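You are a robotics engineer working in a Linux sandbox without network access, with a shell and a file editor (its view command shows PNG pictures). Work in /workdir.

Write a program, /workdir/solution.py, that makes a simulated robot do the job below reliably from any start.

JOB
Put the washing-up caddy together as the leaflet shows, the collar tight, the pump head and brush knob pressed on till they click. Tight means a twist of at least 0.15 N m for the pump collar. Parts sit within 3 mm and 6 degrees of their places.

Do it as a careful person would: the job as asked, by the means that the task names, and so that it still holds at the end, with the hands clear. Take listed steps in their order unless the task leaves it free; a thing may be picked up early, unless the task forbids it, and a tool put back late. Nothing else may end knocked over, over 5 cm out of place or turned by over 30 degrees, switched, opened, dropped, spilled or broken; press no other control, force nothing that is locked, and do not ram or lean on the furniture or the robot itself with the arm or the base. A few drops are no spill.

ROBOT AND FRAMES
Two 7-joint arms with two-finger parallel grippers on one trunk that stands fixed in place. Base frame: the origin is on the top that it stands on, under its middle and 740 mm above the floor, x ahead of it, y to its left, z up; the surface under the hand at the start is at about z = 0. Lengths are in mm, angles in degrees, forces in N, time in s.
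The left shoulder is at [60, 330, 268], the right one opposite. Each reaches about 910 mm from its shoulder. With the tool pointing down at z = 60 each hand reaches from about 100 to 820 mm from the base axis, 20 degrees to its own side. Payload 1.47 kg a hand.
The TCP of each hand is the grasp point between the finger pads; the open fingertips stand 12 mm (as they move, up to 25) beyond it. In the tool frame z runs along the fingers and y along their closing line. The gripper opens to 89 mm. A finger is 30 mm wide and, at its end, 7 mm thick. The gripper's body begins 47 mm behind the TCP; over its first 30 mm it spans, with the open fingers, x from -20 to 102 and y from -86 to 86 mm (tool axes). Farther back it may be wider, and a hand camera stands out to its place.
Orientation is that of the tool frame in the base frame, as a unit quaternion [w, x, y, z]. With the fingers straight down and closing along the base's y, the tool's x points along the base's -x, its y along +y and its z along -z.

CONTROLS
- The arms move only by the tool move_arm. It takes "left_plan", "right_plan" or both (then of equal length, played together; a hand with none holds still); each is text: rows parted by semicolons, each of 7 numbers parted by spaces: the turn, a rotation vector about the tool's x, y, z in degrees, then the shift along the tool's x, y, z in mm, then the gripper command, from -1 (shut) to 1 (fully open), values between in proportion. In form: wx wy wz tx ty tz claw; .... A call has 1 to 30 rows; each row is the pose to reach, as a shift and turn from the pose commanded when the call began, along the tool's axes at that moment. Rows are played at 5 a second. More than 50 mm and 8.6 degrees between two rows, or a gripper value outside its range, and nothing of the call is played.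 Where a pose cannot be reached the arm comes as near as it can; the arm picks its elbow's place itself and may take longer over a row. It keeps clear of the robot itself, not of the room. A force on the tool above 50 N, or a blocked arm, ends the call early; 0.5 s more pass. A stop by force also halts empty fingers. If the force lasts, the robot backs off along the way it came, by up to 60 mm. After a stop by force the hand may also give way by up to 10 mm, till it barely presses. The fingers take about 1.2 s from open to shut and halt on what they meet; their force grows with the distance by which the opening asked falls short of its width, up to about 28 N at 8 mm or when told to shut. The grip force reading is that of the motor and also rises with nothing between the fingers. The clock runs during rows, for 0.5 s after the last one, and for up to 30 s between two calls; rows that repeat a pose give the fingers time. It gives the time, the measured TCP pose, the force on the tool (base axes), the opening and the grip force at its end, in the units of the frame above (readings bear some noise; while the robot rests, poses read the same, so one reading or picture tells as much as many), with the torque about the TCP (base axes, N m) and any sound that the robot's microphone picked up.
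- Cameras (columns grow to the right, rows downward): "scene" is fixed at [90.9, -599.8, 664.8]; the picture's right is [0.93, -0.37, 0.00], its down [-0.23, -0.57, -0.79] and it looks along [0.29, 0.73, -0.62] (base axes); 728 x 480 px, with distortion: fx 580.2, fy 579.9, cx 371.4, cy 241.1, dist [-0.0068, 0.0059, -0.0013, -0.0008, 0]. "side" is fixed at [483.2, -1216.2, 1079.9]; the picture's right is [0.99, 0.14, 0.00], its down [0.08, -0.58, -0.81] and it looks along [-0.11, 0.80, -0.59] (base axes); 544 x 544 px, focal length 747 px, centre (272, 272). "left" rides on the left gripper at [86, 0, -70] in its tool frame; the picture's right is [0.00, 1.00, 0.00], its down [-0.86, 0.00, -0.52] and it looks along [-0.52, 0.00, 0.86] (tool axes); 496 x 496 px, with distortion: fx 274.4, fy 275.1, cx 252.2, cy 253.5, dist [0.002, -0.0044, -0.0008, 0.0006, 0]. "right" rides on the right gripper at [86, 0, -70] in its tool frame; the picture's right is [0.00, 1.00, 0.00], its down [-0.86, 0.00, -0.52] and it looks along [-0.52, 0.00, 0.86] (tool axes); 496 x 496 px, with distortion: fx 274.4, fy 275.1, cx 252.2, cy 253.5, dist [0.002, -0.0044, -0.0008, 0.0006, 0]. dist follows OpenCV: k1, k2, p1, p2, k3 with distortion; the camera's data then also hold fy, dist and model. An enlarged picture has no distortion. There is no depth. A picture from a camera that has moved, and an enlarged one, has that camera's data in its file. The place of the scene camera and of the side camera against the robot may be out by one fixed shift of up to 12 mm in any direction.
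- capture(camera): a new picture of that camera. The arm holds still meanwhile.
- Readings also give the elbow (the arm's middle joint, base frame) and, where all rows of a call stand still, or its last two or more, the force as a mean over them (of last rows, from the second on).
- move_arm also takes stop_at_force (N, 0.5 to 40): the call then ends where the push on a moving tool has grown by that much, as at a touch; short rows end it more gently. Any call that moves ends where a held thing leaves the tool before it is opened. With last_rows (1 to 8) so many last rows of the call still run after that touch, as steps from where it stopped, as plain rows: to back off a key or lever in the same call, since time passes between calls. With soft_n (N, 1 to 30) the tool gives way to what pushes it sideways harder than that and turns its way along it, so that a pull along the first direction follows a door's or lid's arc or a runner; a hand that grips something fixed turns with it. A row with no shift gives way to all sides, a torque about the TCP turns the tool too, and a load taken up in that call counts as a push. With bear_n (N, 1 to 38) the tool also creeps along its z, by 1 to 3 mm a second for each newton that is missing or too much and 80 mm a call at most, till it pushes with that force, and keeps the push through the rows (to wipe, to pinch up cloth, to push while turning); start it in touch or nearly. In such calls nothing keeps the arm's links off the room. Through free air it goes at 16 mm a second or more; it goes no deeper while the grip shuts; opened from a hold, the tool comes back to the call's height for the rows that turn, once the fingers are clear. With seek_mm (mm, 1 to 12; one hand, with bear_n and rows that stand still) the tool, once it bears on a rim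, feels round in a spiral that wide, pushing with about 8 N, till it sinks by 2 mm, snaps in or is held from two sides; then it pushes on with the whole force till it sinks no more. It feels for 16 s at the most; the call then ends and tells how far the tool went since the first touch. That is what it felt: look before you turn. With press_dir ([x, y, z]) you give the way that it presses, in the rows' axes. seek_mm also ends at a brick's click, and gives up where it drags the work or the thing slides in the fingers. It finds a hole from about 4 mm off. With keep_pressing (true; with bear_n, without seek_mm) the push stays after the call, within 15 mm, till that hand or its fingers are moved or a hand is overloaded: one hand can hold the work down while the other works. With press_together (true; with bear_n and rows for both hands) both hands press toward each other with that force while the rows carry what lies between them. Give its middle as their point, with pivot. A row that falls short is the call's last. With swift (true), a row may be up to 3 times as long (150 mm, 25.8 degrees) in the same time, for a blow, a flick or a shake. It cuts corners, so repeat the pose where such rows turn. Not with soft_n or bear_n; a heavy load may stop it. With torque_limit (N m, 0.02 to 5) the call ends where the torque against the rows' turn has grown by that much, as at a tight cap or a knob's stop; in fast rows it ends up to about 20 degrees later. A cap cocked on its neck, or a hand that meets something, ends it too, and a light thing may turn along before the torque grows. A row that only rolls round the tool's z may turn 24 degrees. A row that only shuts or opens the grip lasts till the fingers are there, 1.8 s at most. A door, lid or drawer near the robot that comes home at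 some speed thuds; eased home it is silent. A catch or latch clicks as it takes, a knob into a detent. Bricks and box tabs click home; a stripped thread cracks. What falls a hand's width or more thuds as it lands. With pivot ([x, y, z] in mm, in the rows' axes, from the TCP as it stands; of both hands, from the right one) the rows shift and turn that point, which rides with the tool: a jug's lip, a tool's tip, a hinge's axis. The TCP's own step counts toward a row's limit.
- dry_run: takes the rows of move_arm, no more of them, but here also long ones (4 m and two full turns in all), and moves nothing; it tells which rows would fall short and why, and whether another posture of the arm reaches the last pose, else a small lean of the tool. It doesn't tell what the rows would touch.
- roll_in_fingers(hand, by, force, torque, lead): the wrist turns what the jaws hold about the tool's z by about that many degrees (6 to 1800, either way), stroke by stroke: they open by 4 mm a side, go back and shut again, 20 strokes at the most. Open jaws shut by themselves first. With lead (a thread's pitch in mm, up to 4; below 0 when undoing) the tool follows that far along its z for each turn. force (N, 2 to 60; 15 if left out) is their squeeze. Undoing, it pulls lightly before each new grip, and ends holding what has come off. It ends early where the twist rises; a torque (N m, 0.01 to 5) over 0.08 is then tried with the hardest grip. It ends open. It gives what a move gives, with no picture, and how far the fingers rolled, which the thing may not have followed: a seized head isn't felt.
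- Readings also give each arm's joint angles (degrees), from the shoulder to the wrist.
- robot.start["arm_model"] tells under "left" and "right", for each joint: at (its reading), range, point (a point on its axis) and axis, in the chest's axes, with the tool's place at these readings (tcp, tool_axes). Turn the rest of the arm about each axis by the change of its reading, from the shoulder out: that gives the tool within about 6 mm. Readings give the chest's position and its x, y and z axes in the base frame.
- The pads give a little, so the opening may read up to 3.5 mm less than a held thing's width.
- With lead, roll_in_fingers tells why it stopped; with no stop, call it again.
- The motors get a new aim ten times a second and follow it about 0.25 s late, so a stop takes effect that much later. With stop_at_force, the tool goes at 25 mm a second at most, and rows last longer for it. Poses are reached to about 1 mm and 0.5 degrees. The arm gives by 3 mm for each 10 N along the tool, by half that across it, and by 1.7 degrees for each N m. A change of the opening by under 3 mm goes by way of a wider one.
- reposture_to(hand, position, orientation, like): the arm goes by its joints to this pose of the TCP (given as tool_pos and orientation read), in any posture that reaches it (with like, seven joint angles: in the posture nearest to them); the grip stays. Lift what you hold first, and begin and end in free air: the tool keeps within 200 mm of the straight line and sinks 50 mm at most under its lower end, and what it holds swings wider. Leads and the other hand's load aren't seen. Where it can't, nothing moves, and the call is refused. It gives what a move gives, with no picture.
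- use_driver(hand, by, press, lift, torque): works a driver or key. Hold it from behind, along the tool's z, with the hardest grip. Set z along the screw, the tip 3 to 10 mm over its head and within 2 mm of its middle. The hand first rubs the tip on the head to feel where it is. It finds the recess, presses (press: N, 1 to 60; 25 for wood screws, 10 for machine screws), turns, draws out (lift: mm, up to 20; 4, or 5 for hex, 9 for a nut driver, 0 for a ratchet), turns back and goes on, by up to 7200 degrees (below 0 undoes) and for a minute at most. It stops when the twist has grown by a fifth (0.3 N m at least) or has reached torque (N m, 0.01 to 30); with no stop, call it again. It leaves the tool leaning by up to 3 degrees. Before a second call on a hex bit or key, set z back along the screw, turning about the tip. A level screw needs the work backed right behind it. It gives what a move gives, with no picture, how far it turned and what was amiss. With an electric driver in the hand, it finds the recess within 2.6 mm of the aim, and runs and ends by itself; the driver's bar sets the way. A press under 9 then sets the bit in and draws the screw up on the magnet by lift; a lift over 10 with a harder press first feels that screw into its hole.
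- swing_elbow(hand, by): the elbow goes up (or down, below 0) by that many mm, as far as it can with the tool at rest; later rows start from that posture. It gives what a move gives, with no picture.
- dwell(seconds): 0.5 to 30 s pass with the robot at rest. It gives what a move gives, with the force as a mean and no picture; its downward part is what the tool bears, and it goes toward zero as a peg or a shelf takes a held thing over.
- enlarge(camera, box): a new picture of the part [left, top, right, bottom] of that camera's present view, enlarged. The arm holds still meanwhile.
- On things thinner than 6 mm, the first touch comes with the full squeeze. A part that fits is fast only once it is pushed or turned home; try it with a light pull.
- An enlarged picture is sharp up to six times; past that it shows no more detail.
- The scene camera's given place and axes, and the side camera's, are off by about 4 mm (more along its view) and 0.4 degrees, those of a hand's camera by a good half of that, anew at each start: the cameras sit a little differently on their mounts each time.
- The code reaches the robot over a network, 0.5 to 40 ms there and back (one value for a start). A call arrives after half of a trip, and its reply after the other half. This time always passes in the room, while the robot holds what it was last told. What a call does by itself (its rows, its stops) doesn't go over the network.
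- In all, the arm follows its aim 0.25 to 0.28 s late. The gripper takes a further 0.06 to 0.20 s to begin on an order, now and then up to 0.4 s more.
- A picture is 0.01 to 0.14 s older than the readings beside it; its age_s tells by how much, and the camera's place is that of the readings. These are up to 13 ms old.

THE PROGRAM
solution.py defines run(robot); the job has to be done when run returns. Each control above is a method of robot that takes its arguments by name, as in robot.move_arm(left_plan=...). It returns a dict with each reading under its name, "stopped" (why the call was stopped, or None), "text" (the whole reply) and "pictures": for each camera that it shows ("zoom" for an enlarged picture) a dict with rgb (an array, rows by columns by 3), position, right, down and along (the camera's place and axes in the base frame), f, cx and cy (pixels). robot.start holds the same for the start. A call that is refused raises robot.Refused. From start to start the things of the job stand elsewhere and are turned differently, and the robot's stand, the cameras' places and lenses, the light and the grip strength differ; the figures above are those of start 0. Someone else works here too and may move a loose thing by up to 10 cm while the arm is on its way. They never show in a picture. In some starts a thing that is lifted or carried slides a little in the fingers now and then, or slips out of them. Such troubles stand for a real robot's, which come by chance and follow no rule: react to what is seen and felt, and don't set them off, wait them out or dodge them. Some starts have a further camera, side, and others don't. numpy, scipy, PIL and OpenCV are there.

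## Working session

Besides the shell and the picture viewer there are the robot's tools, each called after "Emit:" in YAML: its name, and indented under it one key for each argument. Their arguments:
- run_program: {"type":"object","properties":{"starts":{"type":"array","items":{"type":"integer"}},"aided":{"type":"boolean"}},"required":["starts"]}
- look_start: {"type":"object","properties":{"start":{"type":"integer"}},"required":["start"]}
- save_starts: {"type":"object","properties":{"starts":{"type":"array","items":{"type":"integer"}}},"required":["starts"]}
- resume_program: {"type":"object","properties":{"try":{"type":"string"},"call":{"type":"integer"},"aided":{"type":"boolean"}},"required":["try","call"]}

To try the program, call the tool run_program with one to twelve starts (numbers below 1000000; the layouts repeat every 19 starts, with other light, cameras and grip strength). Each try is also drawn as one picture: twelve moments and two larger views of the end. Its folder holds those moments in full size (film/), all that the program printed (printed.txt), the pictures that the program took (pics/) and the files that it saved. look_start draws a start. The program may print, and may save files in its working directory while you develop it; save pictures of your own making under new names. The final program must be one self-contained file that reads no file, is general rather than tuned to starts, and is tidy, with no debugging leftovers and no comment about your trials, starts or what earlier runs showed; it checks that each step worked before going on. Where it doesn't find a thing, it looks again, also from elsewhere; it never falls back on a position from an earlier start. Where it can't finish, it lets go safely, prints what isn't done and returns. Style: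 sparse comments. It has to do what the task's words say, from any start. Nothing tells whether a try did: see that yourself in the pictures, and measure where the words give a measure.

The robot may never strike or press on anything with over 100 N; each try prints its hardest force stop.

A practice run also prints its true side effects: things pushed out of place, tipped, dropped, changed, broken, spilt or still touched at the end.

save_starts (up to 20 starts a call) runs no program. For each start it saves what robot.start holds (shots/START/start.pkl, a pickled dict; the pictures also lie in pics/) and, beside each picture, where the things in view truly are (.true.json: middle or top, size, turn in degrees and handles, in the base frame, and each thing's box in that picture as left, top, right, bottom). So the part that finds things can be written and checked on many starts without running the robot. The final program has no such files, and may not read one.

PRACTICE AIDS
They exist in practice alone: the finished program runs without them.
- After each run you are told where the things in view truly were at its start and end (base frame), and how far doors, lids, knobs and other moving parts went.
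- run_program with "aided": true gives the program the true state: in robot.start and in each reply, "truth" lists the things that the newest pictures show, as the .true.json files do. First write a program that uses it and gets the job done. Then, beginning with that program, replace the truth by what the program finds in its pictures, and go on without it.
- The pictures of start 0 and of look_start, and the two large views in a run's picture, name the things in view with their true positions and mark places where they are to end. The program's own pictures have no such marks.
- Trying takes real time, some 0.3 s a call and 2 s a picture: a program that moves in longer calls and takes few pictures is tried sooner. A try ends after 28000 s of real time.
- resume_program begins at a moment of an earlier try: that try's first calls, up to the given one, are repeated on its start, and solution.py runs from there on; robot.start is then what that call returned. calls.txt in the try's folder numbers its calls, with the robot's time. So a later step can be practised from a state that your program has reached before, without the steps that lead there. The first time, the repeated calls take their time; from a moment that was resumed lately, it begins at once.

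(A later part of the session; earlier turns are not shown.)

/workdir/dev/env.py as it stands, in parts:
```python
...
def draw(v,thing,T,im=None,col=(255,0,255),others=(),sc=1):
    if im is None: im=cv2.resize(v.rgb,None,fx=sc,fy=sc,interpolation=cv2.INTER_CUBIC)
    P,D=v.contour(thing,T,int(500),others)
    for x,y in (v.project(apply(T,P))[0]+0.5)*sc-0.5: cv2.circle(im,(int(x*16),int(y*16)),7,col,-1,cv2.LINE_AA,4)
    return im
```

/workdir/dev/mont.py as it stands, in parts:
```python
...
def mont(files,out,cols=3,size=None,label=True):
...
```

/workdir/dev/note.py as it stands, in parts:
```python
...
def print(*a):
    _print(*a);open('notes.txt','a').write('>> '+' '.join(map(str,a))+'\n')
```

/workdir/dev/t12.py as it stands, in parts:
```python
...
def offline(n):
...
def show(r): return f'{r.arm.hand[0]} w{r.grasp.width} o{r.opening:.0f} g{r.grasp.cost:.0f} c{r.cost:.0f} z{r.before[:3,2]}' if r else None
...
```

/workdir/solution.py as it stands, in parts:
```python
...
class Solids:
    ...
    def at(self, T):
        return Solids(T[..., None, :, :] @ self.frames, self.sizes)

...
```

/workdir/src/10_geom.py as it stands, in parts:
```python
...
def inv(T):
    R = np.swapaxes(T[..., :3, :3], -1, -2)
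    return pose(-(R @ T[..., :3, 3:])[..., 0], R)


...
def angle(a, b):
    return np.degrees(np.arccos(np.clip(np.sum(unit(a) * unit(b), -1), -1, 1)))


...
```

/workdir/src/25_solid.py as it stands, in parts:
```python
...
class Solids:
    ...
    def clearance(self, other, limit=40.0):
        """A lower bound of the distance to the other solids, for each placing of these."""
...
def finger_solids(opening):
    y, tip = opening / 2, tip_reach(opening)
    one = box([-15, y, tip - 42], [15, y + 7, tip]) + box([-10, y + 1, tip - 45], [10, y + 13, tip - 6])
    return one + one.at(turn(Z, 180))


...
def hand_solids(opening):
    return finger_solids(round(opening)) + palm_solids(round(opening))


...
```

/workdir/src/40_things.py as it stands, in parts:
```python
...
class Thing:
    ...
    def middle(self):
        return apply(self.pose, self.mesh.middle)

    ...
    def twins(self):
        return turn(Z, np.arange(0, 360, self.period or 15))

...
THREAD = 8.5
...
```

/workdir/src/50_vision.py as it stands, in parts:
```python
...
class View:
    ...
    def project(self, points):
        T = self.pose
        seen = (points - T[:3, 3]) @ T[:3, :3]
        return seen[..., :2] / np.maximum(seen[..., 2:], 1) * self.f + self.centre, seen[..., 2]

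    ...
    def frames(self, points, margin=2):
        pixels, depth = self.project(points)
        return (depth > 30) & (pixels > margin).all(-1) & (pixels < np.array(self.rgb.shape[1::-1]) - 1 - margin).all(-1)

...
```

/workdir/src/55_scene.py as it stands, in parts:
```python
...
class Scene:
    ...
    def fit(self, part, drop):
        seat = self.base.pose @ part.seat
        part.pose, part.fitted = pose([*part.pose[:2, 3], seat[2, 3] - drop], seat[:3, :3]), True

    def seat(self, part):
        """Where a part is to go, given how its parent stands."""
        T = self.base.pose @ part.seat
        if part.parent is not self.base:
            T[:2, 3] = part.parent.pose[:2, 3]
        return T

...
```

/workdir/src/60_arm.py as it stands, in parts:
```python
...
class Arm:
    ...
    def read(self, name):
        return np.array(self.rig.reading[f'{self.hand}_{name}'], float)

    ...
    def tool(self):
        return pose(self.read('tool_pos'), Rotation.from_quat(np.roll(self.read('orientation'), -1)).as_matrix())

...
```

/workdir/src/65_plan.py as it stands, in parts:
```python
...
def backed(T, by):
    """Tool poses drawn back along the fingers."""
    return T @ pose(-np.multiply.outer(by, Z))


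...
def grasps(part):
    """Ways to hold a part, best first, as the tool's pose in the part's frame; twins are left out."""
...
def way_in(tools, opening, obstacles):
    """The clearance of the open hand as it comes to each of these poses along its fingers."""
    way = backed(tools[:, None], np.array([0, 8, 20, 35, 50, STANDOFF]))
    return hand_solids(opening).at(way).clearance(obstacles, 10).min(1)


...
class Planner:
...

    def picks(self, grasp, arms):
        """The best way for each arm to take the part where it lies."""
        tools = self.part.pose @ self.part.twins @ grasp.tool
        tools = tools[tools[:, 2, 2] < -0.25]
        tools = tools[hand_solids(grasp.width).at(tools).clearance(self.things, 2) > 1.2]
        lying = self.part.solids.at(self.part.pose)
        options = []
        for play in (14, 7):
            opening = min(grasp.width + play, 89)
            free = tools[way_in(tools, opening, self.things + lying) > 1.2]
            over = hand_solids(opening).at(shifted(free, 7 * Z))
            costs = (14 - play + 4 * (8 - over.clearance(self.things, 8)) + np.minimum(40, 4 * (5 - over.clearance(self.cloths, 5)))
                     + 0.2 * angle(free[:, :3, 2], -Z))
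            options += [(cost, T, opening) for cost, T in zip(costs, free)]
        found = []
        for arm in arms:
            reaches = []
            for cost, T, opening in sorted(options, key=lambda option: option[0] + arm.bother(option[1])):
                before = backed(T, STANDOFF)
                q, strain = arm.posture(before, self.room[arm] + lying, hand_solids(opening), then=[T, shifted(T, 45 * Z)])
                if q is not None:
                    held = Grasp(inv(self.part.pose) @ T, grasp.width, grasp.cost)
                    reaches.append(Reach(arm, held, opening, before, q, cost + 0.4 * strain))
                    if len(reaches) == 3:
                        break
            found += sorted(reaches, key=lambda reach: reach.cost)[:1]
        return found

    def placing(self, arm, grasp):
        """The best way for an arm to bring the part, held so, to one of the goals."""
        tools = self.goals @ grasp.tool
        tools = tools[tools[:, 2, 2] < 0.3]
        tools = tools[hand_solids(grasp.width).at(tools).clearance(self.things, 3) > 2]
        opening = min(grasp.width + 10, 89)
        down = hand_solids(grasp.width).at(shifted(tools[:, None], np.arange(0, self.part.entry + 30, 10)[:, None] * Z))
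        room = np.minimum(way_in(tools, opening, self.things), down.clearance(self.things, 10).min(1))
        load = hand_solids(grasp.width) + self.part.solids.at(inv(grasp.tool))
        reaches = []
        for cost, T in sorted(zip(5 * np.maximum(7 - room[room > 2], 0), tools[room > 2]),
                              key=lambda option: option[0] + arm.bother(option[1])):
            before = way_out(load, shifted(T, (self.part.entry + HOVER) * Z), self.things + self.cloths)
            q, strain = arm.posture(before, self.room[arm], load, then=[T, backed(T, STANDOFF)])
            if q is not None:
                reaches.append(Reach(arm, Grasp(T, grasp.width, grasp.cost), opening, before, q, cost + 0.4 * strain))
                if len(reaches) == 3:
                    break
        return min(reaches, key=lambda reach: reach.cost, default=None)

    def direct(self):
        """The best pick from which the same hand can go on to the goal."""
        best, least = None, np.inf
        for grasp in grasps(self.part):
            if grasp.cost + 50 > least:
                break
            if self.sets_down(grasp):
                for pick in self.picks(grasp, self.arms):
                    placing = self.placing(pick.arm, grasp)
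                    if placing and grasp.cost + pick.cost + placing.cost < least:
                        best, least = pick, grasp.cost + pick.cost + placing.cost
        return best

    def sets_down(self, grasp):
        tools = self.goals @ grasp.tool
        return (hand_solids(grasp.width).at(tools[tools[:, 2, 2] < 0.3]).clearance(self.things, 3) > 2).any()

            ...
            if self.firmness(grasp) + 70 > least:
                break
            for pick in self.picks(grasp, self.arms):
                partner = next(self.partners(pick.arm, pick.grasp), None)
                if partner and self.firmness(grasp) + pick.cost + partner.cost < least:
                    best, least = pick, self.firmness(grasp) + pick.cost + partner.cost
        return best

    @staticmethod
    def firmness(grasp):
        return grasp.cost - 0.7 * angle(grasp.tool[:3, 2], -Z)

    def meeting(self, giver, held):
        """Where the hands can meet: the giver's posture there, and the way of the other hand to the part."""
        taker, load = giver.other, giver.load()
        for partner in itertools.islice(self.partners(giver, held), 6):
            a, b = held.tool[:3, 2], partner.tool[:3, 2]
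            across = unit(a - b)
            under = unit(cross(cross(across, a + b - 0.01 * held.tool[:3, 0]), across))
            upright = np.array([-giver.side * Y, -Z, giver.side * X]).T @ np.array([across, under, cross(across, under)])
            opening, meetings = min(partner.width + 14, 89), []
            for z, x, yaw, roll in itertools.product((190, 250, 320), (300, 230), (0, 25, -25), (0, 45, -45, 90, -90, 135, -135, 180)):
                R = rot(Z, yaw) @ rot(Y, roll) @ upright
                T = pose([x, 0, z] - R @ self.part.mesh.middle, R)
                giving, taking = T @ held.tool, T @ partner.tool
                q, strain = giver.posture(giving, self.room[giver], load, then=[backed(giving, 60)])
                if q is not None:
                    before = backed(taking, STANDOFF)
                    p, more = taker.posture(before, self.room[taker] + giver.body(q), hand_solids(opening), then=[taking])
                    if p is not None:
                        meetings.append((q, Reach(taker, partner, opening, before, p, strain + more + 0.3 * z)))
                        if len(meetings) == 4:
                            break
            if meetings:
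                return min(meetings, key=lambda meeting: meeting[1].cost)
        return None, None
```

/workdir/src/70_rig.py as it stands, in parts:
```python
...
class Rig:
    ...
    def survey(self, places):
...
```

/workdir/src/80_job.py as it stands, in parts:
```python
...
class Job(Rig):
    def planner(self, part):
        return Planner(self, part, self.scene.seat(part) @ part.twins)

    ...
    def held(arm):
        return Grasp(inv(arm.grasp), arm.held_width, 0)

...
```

```bash
cd /workdir && python - <<'E'
s=open('src/65_plan.py').read()
a=s.index("    def picks(");b=s.index("        lying = ")
s=s[:a]+'''    def tools_at(self, places, grasp, upmost, margin):
        """The tool's poses for a grasp of the part at these places, where the shut hand has room."""
        tools = places @ grasp.tool
        tools = tools[tools[:, 2, 2] < upmost]
        return tools[hand_solids(grasp.width).at(tools).clearance(self.things, margin + 1) > margin]

    def taking(self, grasp):
        return self.tools_at(self.part.pose @ self.part.twins, grasp, -0.25, 1.2)

    def leaving(self, grasp):
        return self.tools_at(self.goals, grasp, 0.3, 2.0)

    def picks(self, grasp, arms):
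        """The best way for each arm to take the part where it lies."""
        tools = self.taking(grasp)
'''+s[b:]
s=s.replace('''        tools = self.goals @ grasp.tool
        tools = tools[tools[:, 2, 2] < 0.3]
        tools = tools[hand_solids(grasp.width).at(tools).clearance(self.things, 3) > 2]
        opening =''','''        tools = self.leaving(grasp)
        opening =''')
s=s.replace("            if self.sets_down(grasp):\n","            if len(self.taking(grasp)) and len(self.leaving(grasp)):\n")
a=s.index("    def sets_down");b=s.index("    @staticmethod")
s=s[:a]+'''    @functools.cached_property
    def seconds(self):
        """Plain grasps that leave room at the goal, each with all its twins."""
        plain = [grasp for grasp in grasps(self.part) if grasp.cost < 125 and grasp.tool[2, 2] < 0.1]
        plain = [grasp for grasp in plain if round(angle(grasp.tool[:3, 2], -Z)) % 30 == 0 and len(self.leaving(grasp))]
        return [(grasp, self.part.twins[::1 if self.part.period else 2] @ grasp.tool) for grasp in plain]

    def partners(self, held, most=np.inf):
        """Grasps for a second hand that keep clear of the one that holds the part, best first."""
        fingers = finger_solids(round(held.width)).at(held.tool)
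        holder = hand_solids(held.width).at(held.tool)
        leaving = hand_solids(held.width + 14).at(backed(held.tool, np.arange(0, 60, 12)))
        for start in range(0, len(self.seconds), 40):
            some = self.seconds[start:start + 40]
            clear = {width: finger_solids(round(width)).at(np.array([tools for _, tools in some])).clearance(fingers, 3) > 1.8
                     for width in {grasp.width for grasp, _ in some}}
            for k, (grasp, tools) in enumerate(some):
                if grasp.cost > most:
                    return
                tools, opening = tools[clear[grasp.width][k]], min(grasp.width + 14, 89)
                if len(tools):
                    tools = tools[way_in(tools, opening, holder) > 1.8]
                    tools = tools[leaving.at(inv(tools)[:, None]).clearance(hand_solids(grasp.width), 3).min(1) > 1.8]
                    for T in tools[np.argsort(-hand_solids(opening).at(backed(tools, 5)).clearance(holder))][:2]:
                        yield grasp._replace(tool=T)

    def indirect(self):
        """The best pick after which the part can be passed to the other hand."""
        best, least, firsts = None, 260, []
        for grasp in sorted(grasps(self.part), key=self.firmness):
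            if self.firmness(grasp) + 15 > least:
                break
            tools = self.taking(grasp)
            if len(tools):
                lean = self.firmness(grasp) + 0.5 * angle(tools[:, :3, 2], -Z).min()
                firsts.append((lean, grasp))
        for lean, grasp in sorted(firsts, key=lambda first: first[0]):
            if lean + 40 > least:
                break
            partner = next(self.partners(grasp, least - lean - 20), None)
            for pick in self.picks(grasp, self.arms) if partner else ():
                cost = lean + pick.cost + partner.cost
                if cost < least and self.placing(pick.arm.other, partner):
                    best, least = pick, cost
        return best

'''+s[b:]
s=s.replace('''        for partner in itertools.islice(self.partners(giver, held), 6):
''','''        for partner in itertools.islice((grasp for grasp in self.partners(held) if self.placing(taker, grasp)), 6):
''')
open('src/65_plan.py','w').write(s)
E
(python dev/t12.py 21 19 24 25 26 > v/o1.txt 2>&1 &  python dev/t12.py 29 30 31 35 37 > v/o2.txt 2>&1; wait); grep -v -E "direct [lr] w[0-9.]+ o[0-9]+ g[0-9] c[0-9]+ z\[ ?-?0\.  ?-?0\. -1\.\].* 0\.[0-9]s" v/o1.txt v/o2.txt -h
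```

```text
start 21
  collar     996 INDIRECT l w32.2 o46 g120 c63 z[ 0.    0.71 -0.71] tcp[  1.47   5.49 -12.74]
       meet r w32.2 o46 g26 c159 z[-0.27  0.92 -0.27] [325.31 -86.42 215.31] tcp[ 0.   -0.   32.04] 131.5s
  grate      1160 direct l w2.6 o17 g11 c21 z[ 0.09 -0.24 -0.97] tcp[ 0.    2.71 32.1 ] | l w2.6 o13 g0 c34 z[ 0.26  0.01 -0.97] 0.6s
   collar tilt 38.96296149783566 0.6694462838956969
start 19
  collar     996 direct l w32.2 o46 g45 c9 z[-0.02 -0.16 -0.99] tcp[11.02  0.   27.59] | l w32.2 o42 g0 c39 z[-0.41  0.28 -0.87] 19.5s
  grate      1160 direct l w2.6 o17 g11 c22 z[ 0.26  0.03 -0.97] tcp[-0.   -2.71 32.1 ] | l w2.6 o13 g0 c36 z[ 0.2   0.17 -0.97] 0.9s
start 24
  collar     996 INDIRECT r w32.2 o46 g133 c28 z[ 0.    0.5  -0.87] tcp[  4.12  -4.12 -13.59]
       meet l w32.2 o46 g33 c163 z[-0.21 -0.95 -0.22] [319.96  84.4  203.34] tcp[-3.09 -1.79 26.69] 5.0s
  grate      1160 direct r w2.6 o17 g11 c11 z[-0.26  0.   -0.97] tcp[-0.    2.71 32.1 ] | r w2.6 o13 g0 c38 z[ 0.22  0.13 -0.97] 0.2s
   bottle tilt 17.918257714246565 0.7447767865645938
start 25
  bottle     527 direct l w51.4 o65 g1 c49 z[ 0.13 -0.28 -0.95] tcp[ 0.   0.  73.9] | l w51.4 o61 g0 c11 z[-0. -0. -1.] 3.4s
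  pump head  3676 direct r w22 o36 g17 c37 z[-0. -0. -1.] tcp[-9.53  5.5  34.31] | r w22 o32 g0 c10 z[-0.  0. -1.] 0.6s
  grate      1160 direct l w2.6 o17 g11 c17 z[ 0.01 -0.26 -0.97] tcp[-0.   -2.71 32.1 ] | l w2.6 o13 g0 c33 z[ 0.26  0.02 -0.97] 0.3s
   bottle tilt 18.4050311164059 0.8055075044085249
start 26
  bottle     527 direct l w51.4 o65 g0 c13 z[-0.21 -0.24 -0.95] tcp[ 0.  -0.  77.9] | l w51.4 o61 g0 c9 z[-0. -0. -1.] 0.2s
  grate      1160 direct r w2.6 o17 g11 c16 z[-0.26 -0.02 -0.97] tcp[-0.    2.71 32.1 ] | r w2.6 o13 g0 c35 z[-0.25  0.07 -0.97] 0.4s
   bottle tilt 90.00118727800961 0.5749430204899454
start 29
  bottle     527 direct l w51.4 o65 g86 c15 z[-0.2  -0.16 -0.97] tcp[17.67  0.   49.45] | l w51.4 o61 g0 c47 z[-0.05 -0.96 -0.26] 4.4s
  grate      1160 direct r w2.6 o17 g11 c12 z[-0.26 -0.01 -0.97] tcp[ 0.   -2.71 32.1 ] | r w2.6 o13 g0 c39 z[-0.01 -0.26 -0.97] 0.3s
   pump head tilt 89.99983353097983 0.4645508633373339
start 30
  pump head  3676 INDIRECT None tcpNone 3.1s
  grate      1160 direct r w2.6 o17 g11 c10 z[-0.26 -0.02 -0.97] tcp[-0.    2.71 32.1 ] | r w2.6 o13 g0 c34 z[-0.08 -0.25 -0.97] 0.2s
   bottle tilt 89.99402227799435 0.6992351100846372
start 31
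  bottle     527 direct l w51.4 o65 g25 c40 z[ 0.75  0.43 -0.5 ] tcp[ 8.45  0.   80.14] | l w51.4 o61 g0 c13 z[-0.35 -0.35 -0.87] 1.4s
  pump head  3676 INDIRECT r w16.9 o31 g156 c25 z[ 0. -0. -1.] tcp[  0.    0.  -16.6]
       meet l w22 o36 g6 c249 z[ 0. -1. -0.] [309.01  94.31 192.41] tcp[-0.    0.   35.81] 3.0s
  grate      1160 direct r w2.6 o17 g27 c28 z[-0.5   0.   -0.87] tcp[-0.   -8.73 37.12] | r w2.6 o13 g0 c29 z[ 0.35  0.35 -0.87] 3.2s
   bottle tilt 89.99853191587275 0.5938540351435375
start 35
  bottle     527 INDIRECT l w51.4 o65 g78 c47 z[-0. -0. -1.] tcp[12.4  0.  38.5]
       meet r w51.4 o65 g0 c142 z[-0.71  0.71 -0.  ] [370.64 -70.64 190.  ] tcp[-0.  -0.  77.9] 6.5s
  grate      1160 direct r w2.6 o17 g11 c12 z[-0.26  0.03 -0.97] tcp[-0.    2.71 32.1 ] | r w2.6 o13 g0 c35 z[-0.06  0.25 -0.97] 0.3s
start 37
  bottle     527 direct l w51.4 o65 g24 c30 z[-0.39  0.31 -0.87] tcp[ 0.    7.7  78.84] | l w51.4 o61 g0 c15 z[-0.1  -0.49 -0.87] 3.2s
  grate      1160 direct l w2.6 o17 g11 c23 z[-0.26  0.   -0.97] tcp[-0.    2.71 32.1 ] | l w2.6 o13 g0 c35 z[ 0.05  0.25 -0.97] 1.2s
```

```bash
cd /workdir && python - <<'E'
__name__='x'
exec(open('/workdir/dev/t12.py').read())
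job=offline(30);S=job.scene;part=S.parts[3]
for p in S.parts[:3]: p.pose=S.seat(p);S.fit(p,THREAD*(p.name=='collar'))
print(part.pose)
P=job.planner(part)
G=[g for g in sorted(grasps(part),key=P.firmness) if len(P.taking(g))]
print(len(G),len(P.seconds))
for g in G[:8]: print(g.width,round(P.firmness(g)),g.tool[:3,3],g.tool[:3,1],g.tool[:3,2],[show(r) for r in P.picks(g,job.arms)],next(P.partners(g),[0,0,None])[2])
V=survey(30);ims=[]
for v in V:
    if v.frames(part.middle[None])[0]:
        u=v.project(part.middle)[0].astype(int)*5;im=np.pad(draw(v,part,part.pose,sc=5),((200,200),(200,200),(0,0)));ims.append(im[u[1]:u[1]+400,u[0]:u[0]+400])
mont(ims,'/workdir/v/a.png',4)
E
```

```text
   pump head tilt 89.99983353097983 0.4645508633373339
[[  0.96   0.25  -0.12 355.82]
 [ -0.12  -0.03  -0.99 124.3 ]
 [ -0.25   0.97   0.    11.05]
 [  0.     0.     0.     1.  ]]
10 616
22 18 [-11.23  19.45  16.35] [-0.87 -0.5   0.  ] [ 0.5  -0.87  0.  ] ['l w22 o36 g81 c23 z[ 0.26 -0.03 -0.96]', 'r w22 o36 g81 c33 z[ 0.26 -0.03 -0.96]'] None
22 18 [-11.23  19.45  16.35] [0.87 0.5  0.  ] [ 0.5  -0.87  0.  ] ['l w22 o36 g81 c22 z[ 0.26 -0.03 -0.96]', 'r w22 o36 g81 c18 z[ 0.26 -0.03 -0.96]'] None
22 27 [-11.23  19.45  22.35] [-0.87 -0.5   0.  ] [ 0.5  -0.87  0.  ] ['l w22 o36 g90 c22 z[ 0.26 -0.03 -0.96]', 'r w22 o36 g90 c33 z[ 0.26 -0.03 -0.96]'] None
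22 27 [-11.23  19.45  10.35] [-0.87 -0.5   0.  ] [ 0.5  -0.87  0.  ] ['l w22 o36 g90 c24 z[ 0.26 -0.03 -0.96]', 'r w22 o36 g90 c34 z[ 0.26 -0.03 -0.96]'] None
22 27 [-11.23  19.45  10.35] [0.87 0.5  0.  ] [ 0.5  -0.87  0.  ] ['l w22 o36 g90 c23 z[ 0.26 -0.03 -0.96]', 'r w22 o36 g90 c19 z[ 0.26 -0.03 -0.96]'] None
22 27 [-11.23  19.45  22.35] [0.87 0.5  0.  ] [ 0.5  -0.87  0.  ] ['l w22 o36 g90 c21 z[ 0.26 -0.03 -0.96]', 'r w22 o36 g90 c18 z[ 0.26 -0.03 -0.96]'] None
22 40 [-11.23  19.45   5.35] [-0.87 -0.5   0.  ] [ 0.5  -0.87  0.  ] ['l w22 o36 g103 c40 z[ 0.26 -0.03 -0.96]', 'r w22 o36 g103 c49 z[ 0.26 -0.03 -0.96]'] None
22 40 [-11.23  19.45   5.35] [0.87 0.5  0.  ] [ 0.5  -0.87  0.  ] ['l w22 o36 g103 c39 z[ 0.26 -0.03 -0.96]', 'r w22 o36 g103 c34 z[ 0.26 -0.03 -0.96]'] None
```

View /workdir/v/a.png

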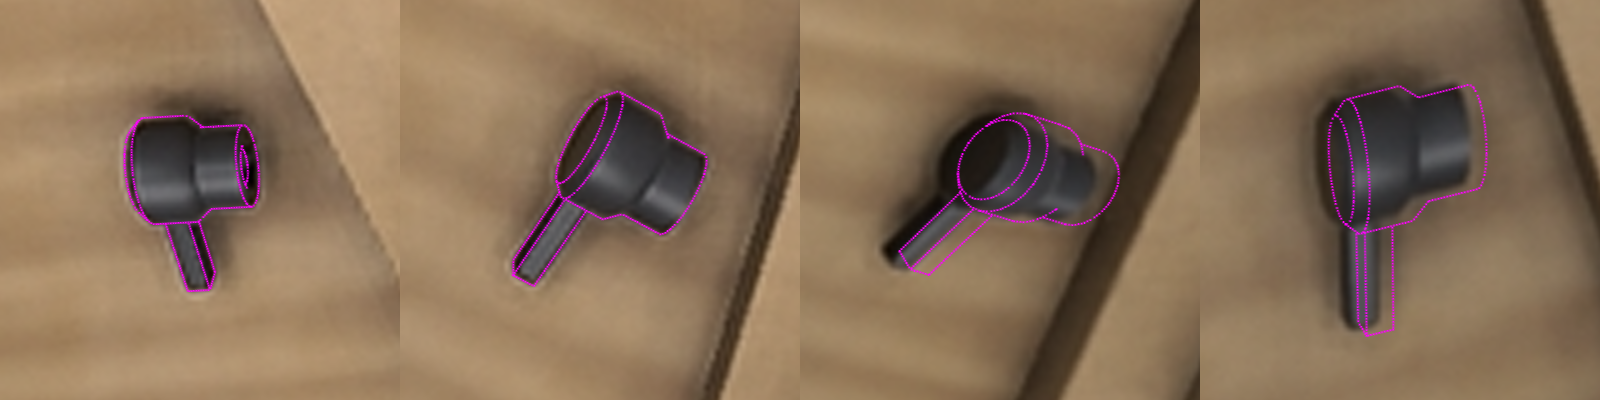

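```bash
cd /workdir; wc -l src/*.py dev/*.py; cat build.sh; cat dev/note.py
```

```text
   124 src/10_geom.py
    83 src/20_kin.py
   126 src/25_solid.py
    99 src/30_mesh.py
   134 src/40_things.py
   255 src/50_vision.py
   145 src/55_scene.py
   226 src/60_arm.py
   209 src/65_plan.py
   178 src/70_rig.py
   299 src/80_job.py
    39 dev/cal.py
    26 dev/e1.py
    23 dev/e2.py
    22 dev/e3.py
     4 dev/e4.py
    33 dev/e5.py
    31 dev/e6.py
    41 dev/e7.py
    20 dev/env.py
    41 dev/fit0.py
    46 dev/lib0.py
    59 dev/lib1.py
    21 dev/lib2.py
    28 dev/meas.py
    15 dev/mont.py
    33 dev/note.py
    61 dev/shape.py
    14 dev/t10.py
    22 dev/t11.py
    41 dev/t12.py
    17 dev/t2.py
    10 dev/t3.py
    52 dev/t4.py
    59 dev/t5.py
    29 dev/t6.py
     8 dev/t7.py
    11 dev/t8.py
    20 dev/t9.py
    22 dev/t_kin.py
    13 dev/truths.py
  2739 total
#!/bin/sh
cd /workdir && cat src/*.py dev/note.py $1 > solution.py && python -c "import ast;ast.parse(open('solution.py').read())"


import pickle,time
np.set_printoptions(precision=1,suppress=True,linewidth=170)
_N=[0];_T0=time.time();_JOB=[None]
def note(tag,thing=None,score=None,T=None,views=None,was=None,reach=None,text=None):
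    if not isinstance(thing,Thing): print('#',tag,thing,score,T);return
    job=_JOB[0]
    s=f'#{_N[0]} c{job.calls} {time.time()-_T0:.0f}s {tag} {thing.name} {score:.2f}'
    if T is not None:
        if was is not None:
            if views: T=thing.nearest_twin(T,was)
            s+=f' d{T[:3,3]-was[:3,3]} r{rotvec(T[:3,:3]@was[:3,:3].T)}'
        else: s+=f' {T[:3,3]} z{np.round(T[:3,2]*100).astype(int)} x{heading(T[:3,0]):.0f}'
    if reach: s+=f' {reach.arm.hand} w{reach.grasp.width} tilt{angle(reach.grasp.tool[:3,2],-Z):.0f} c{reach.cost:.0f}'
    if text: s+=' '+text[:80]
    if tag in('lowered','felt','pushed'): s+=' '+' '.join(l[:60] for l in job.reading['text'].split('\n') if 'heard' in l)
    if tag=='calibrated': s+=str([np.r_[a.mount[:3,3],10*rotvec(a.mount[:3,:3])] for a in job.arms])
    open('notes.txt','a').write(s+'\n')
    if views:
        pickle.dump(dict(tag=tag,name=thing.name,T=T,was=was,score=score,others={o.name:o.pose for o in job.scene.others(thing)},views=[dict(rgb=v.rgb,f=v.f,centre=v.centre,given=v.given,mount=v.arm.mount,offset=v.arm.offset,colour=v.arm.table_colour,frames=v.blinds.frames,sizes=v.blinds.sizes,hand=v.arm.hand) for v in views]),open(f'n{_N[0]}.pkl','wb'))
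    _N[0]+=1
_init,_call=Rig.__init__,Rig.call
def _i(self,robot): self.calls=0;_JOB[0]=self;_init(self,robot)
def _c(self,control,**k):
    self.calls+=1;r=_call(self,control,**k)
    extra=[l[:150] for l in r['text'].split('\n') if 'heard' in l or 'reach' in l]
    if extra or (r['stopped'] and 'stop_at_force' not in k): open('notes.txt','a').write(f'   c{self.calls} {control} {str(r["stopped"])[:100]} {extra}\n')
    return r
Rig.__init__,Rig.call=_i,_c
_print=print
def print(*a):
    _print(*a);open('notes.txt','a').write('>> '+' '.join(map(str,a))+'\n')
```

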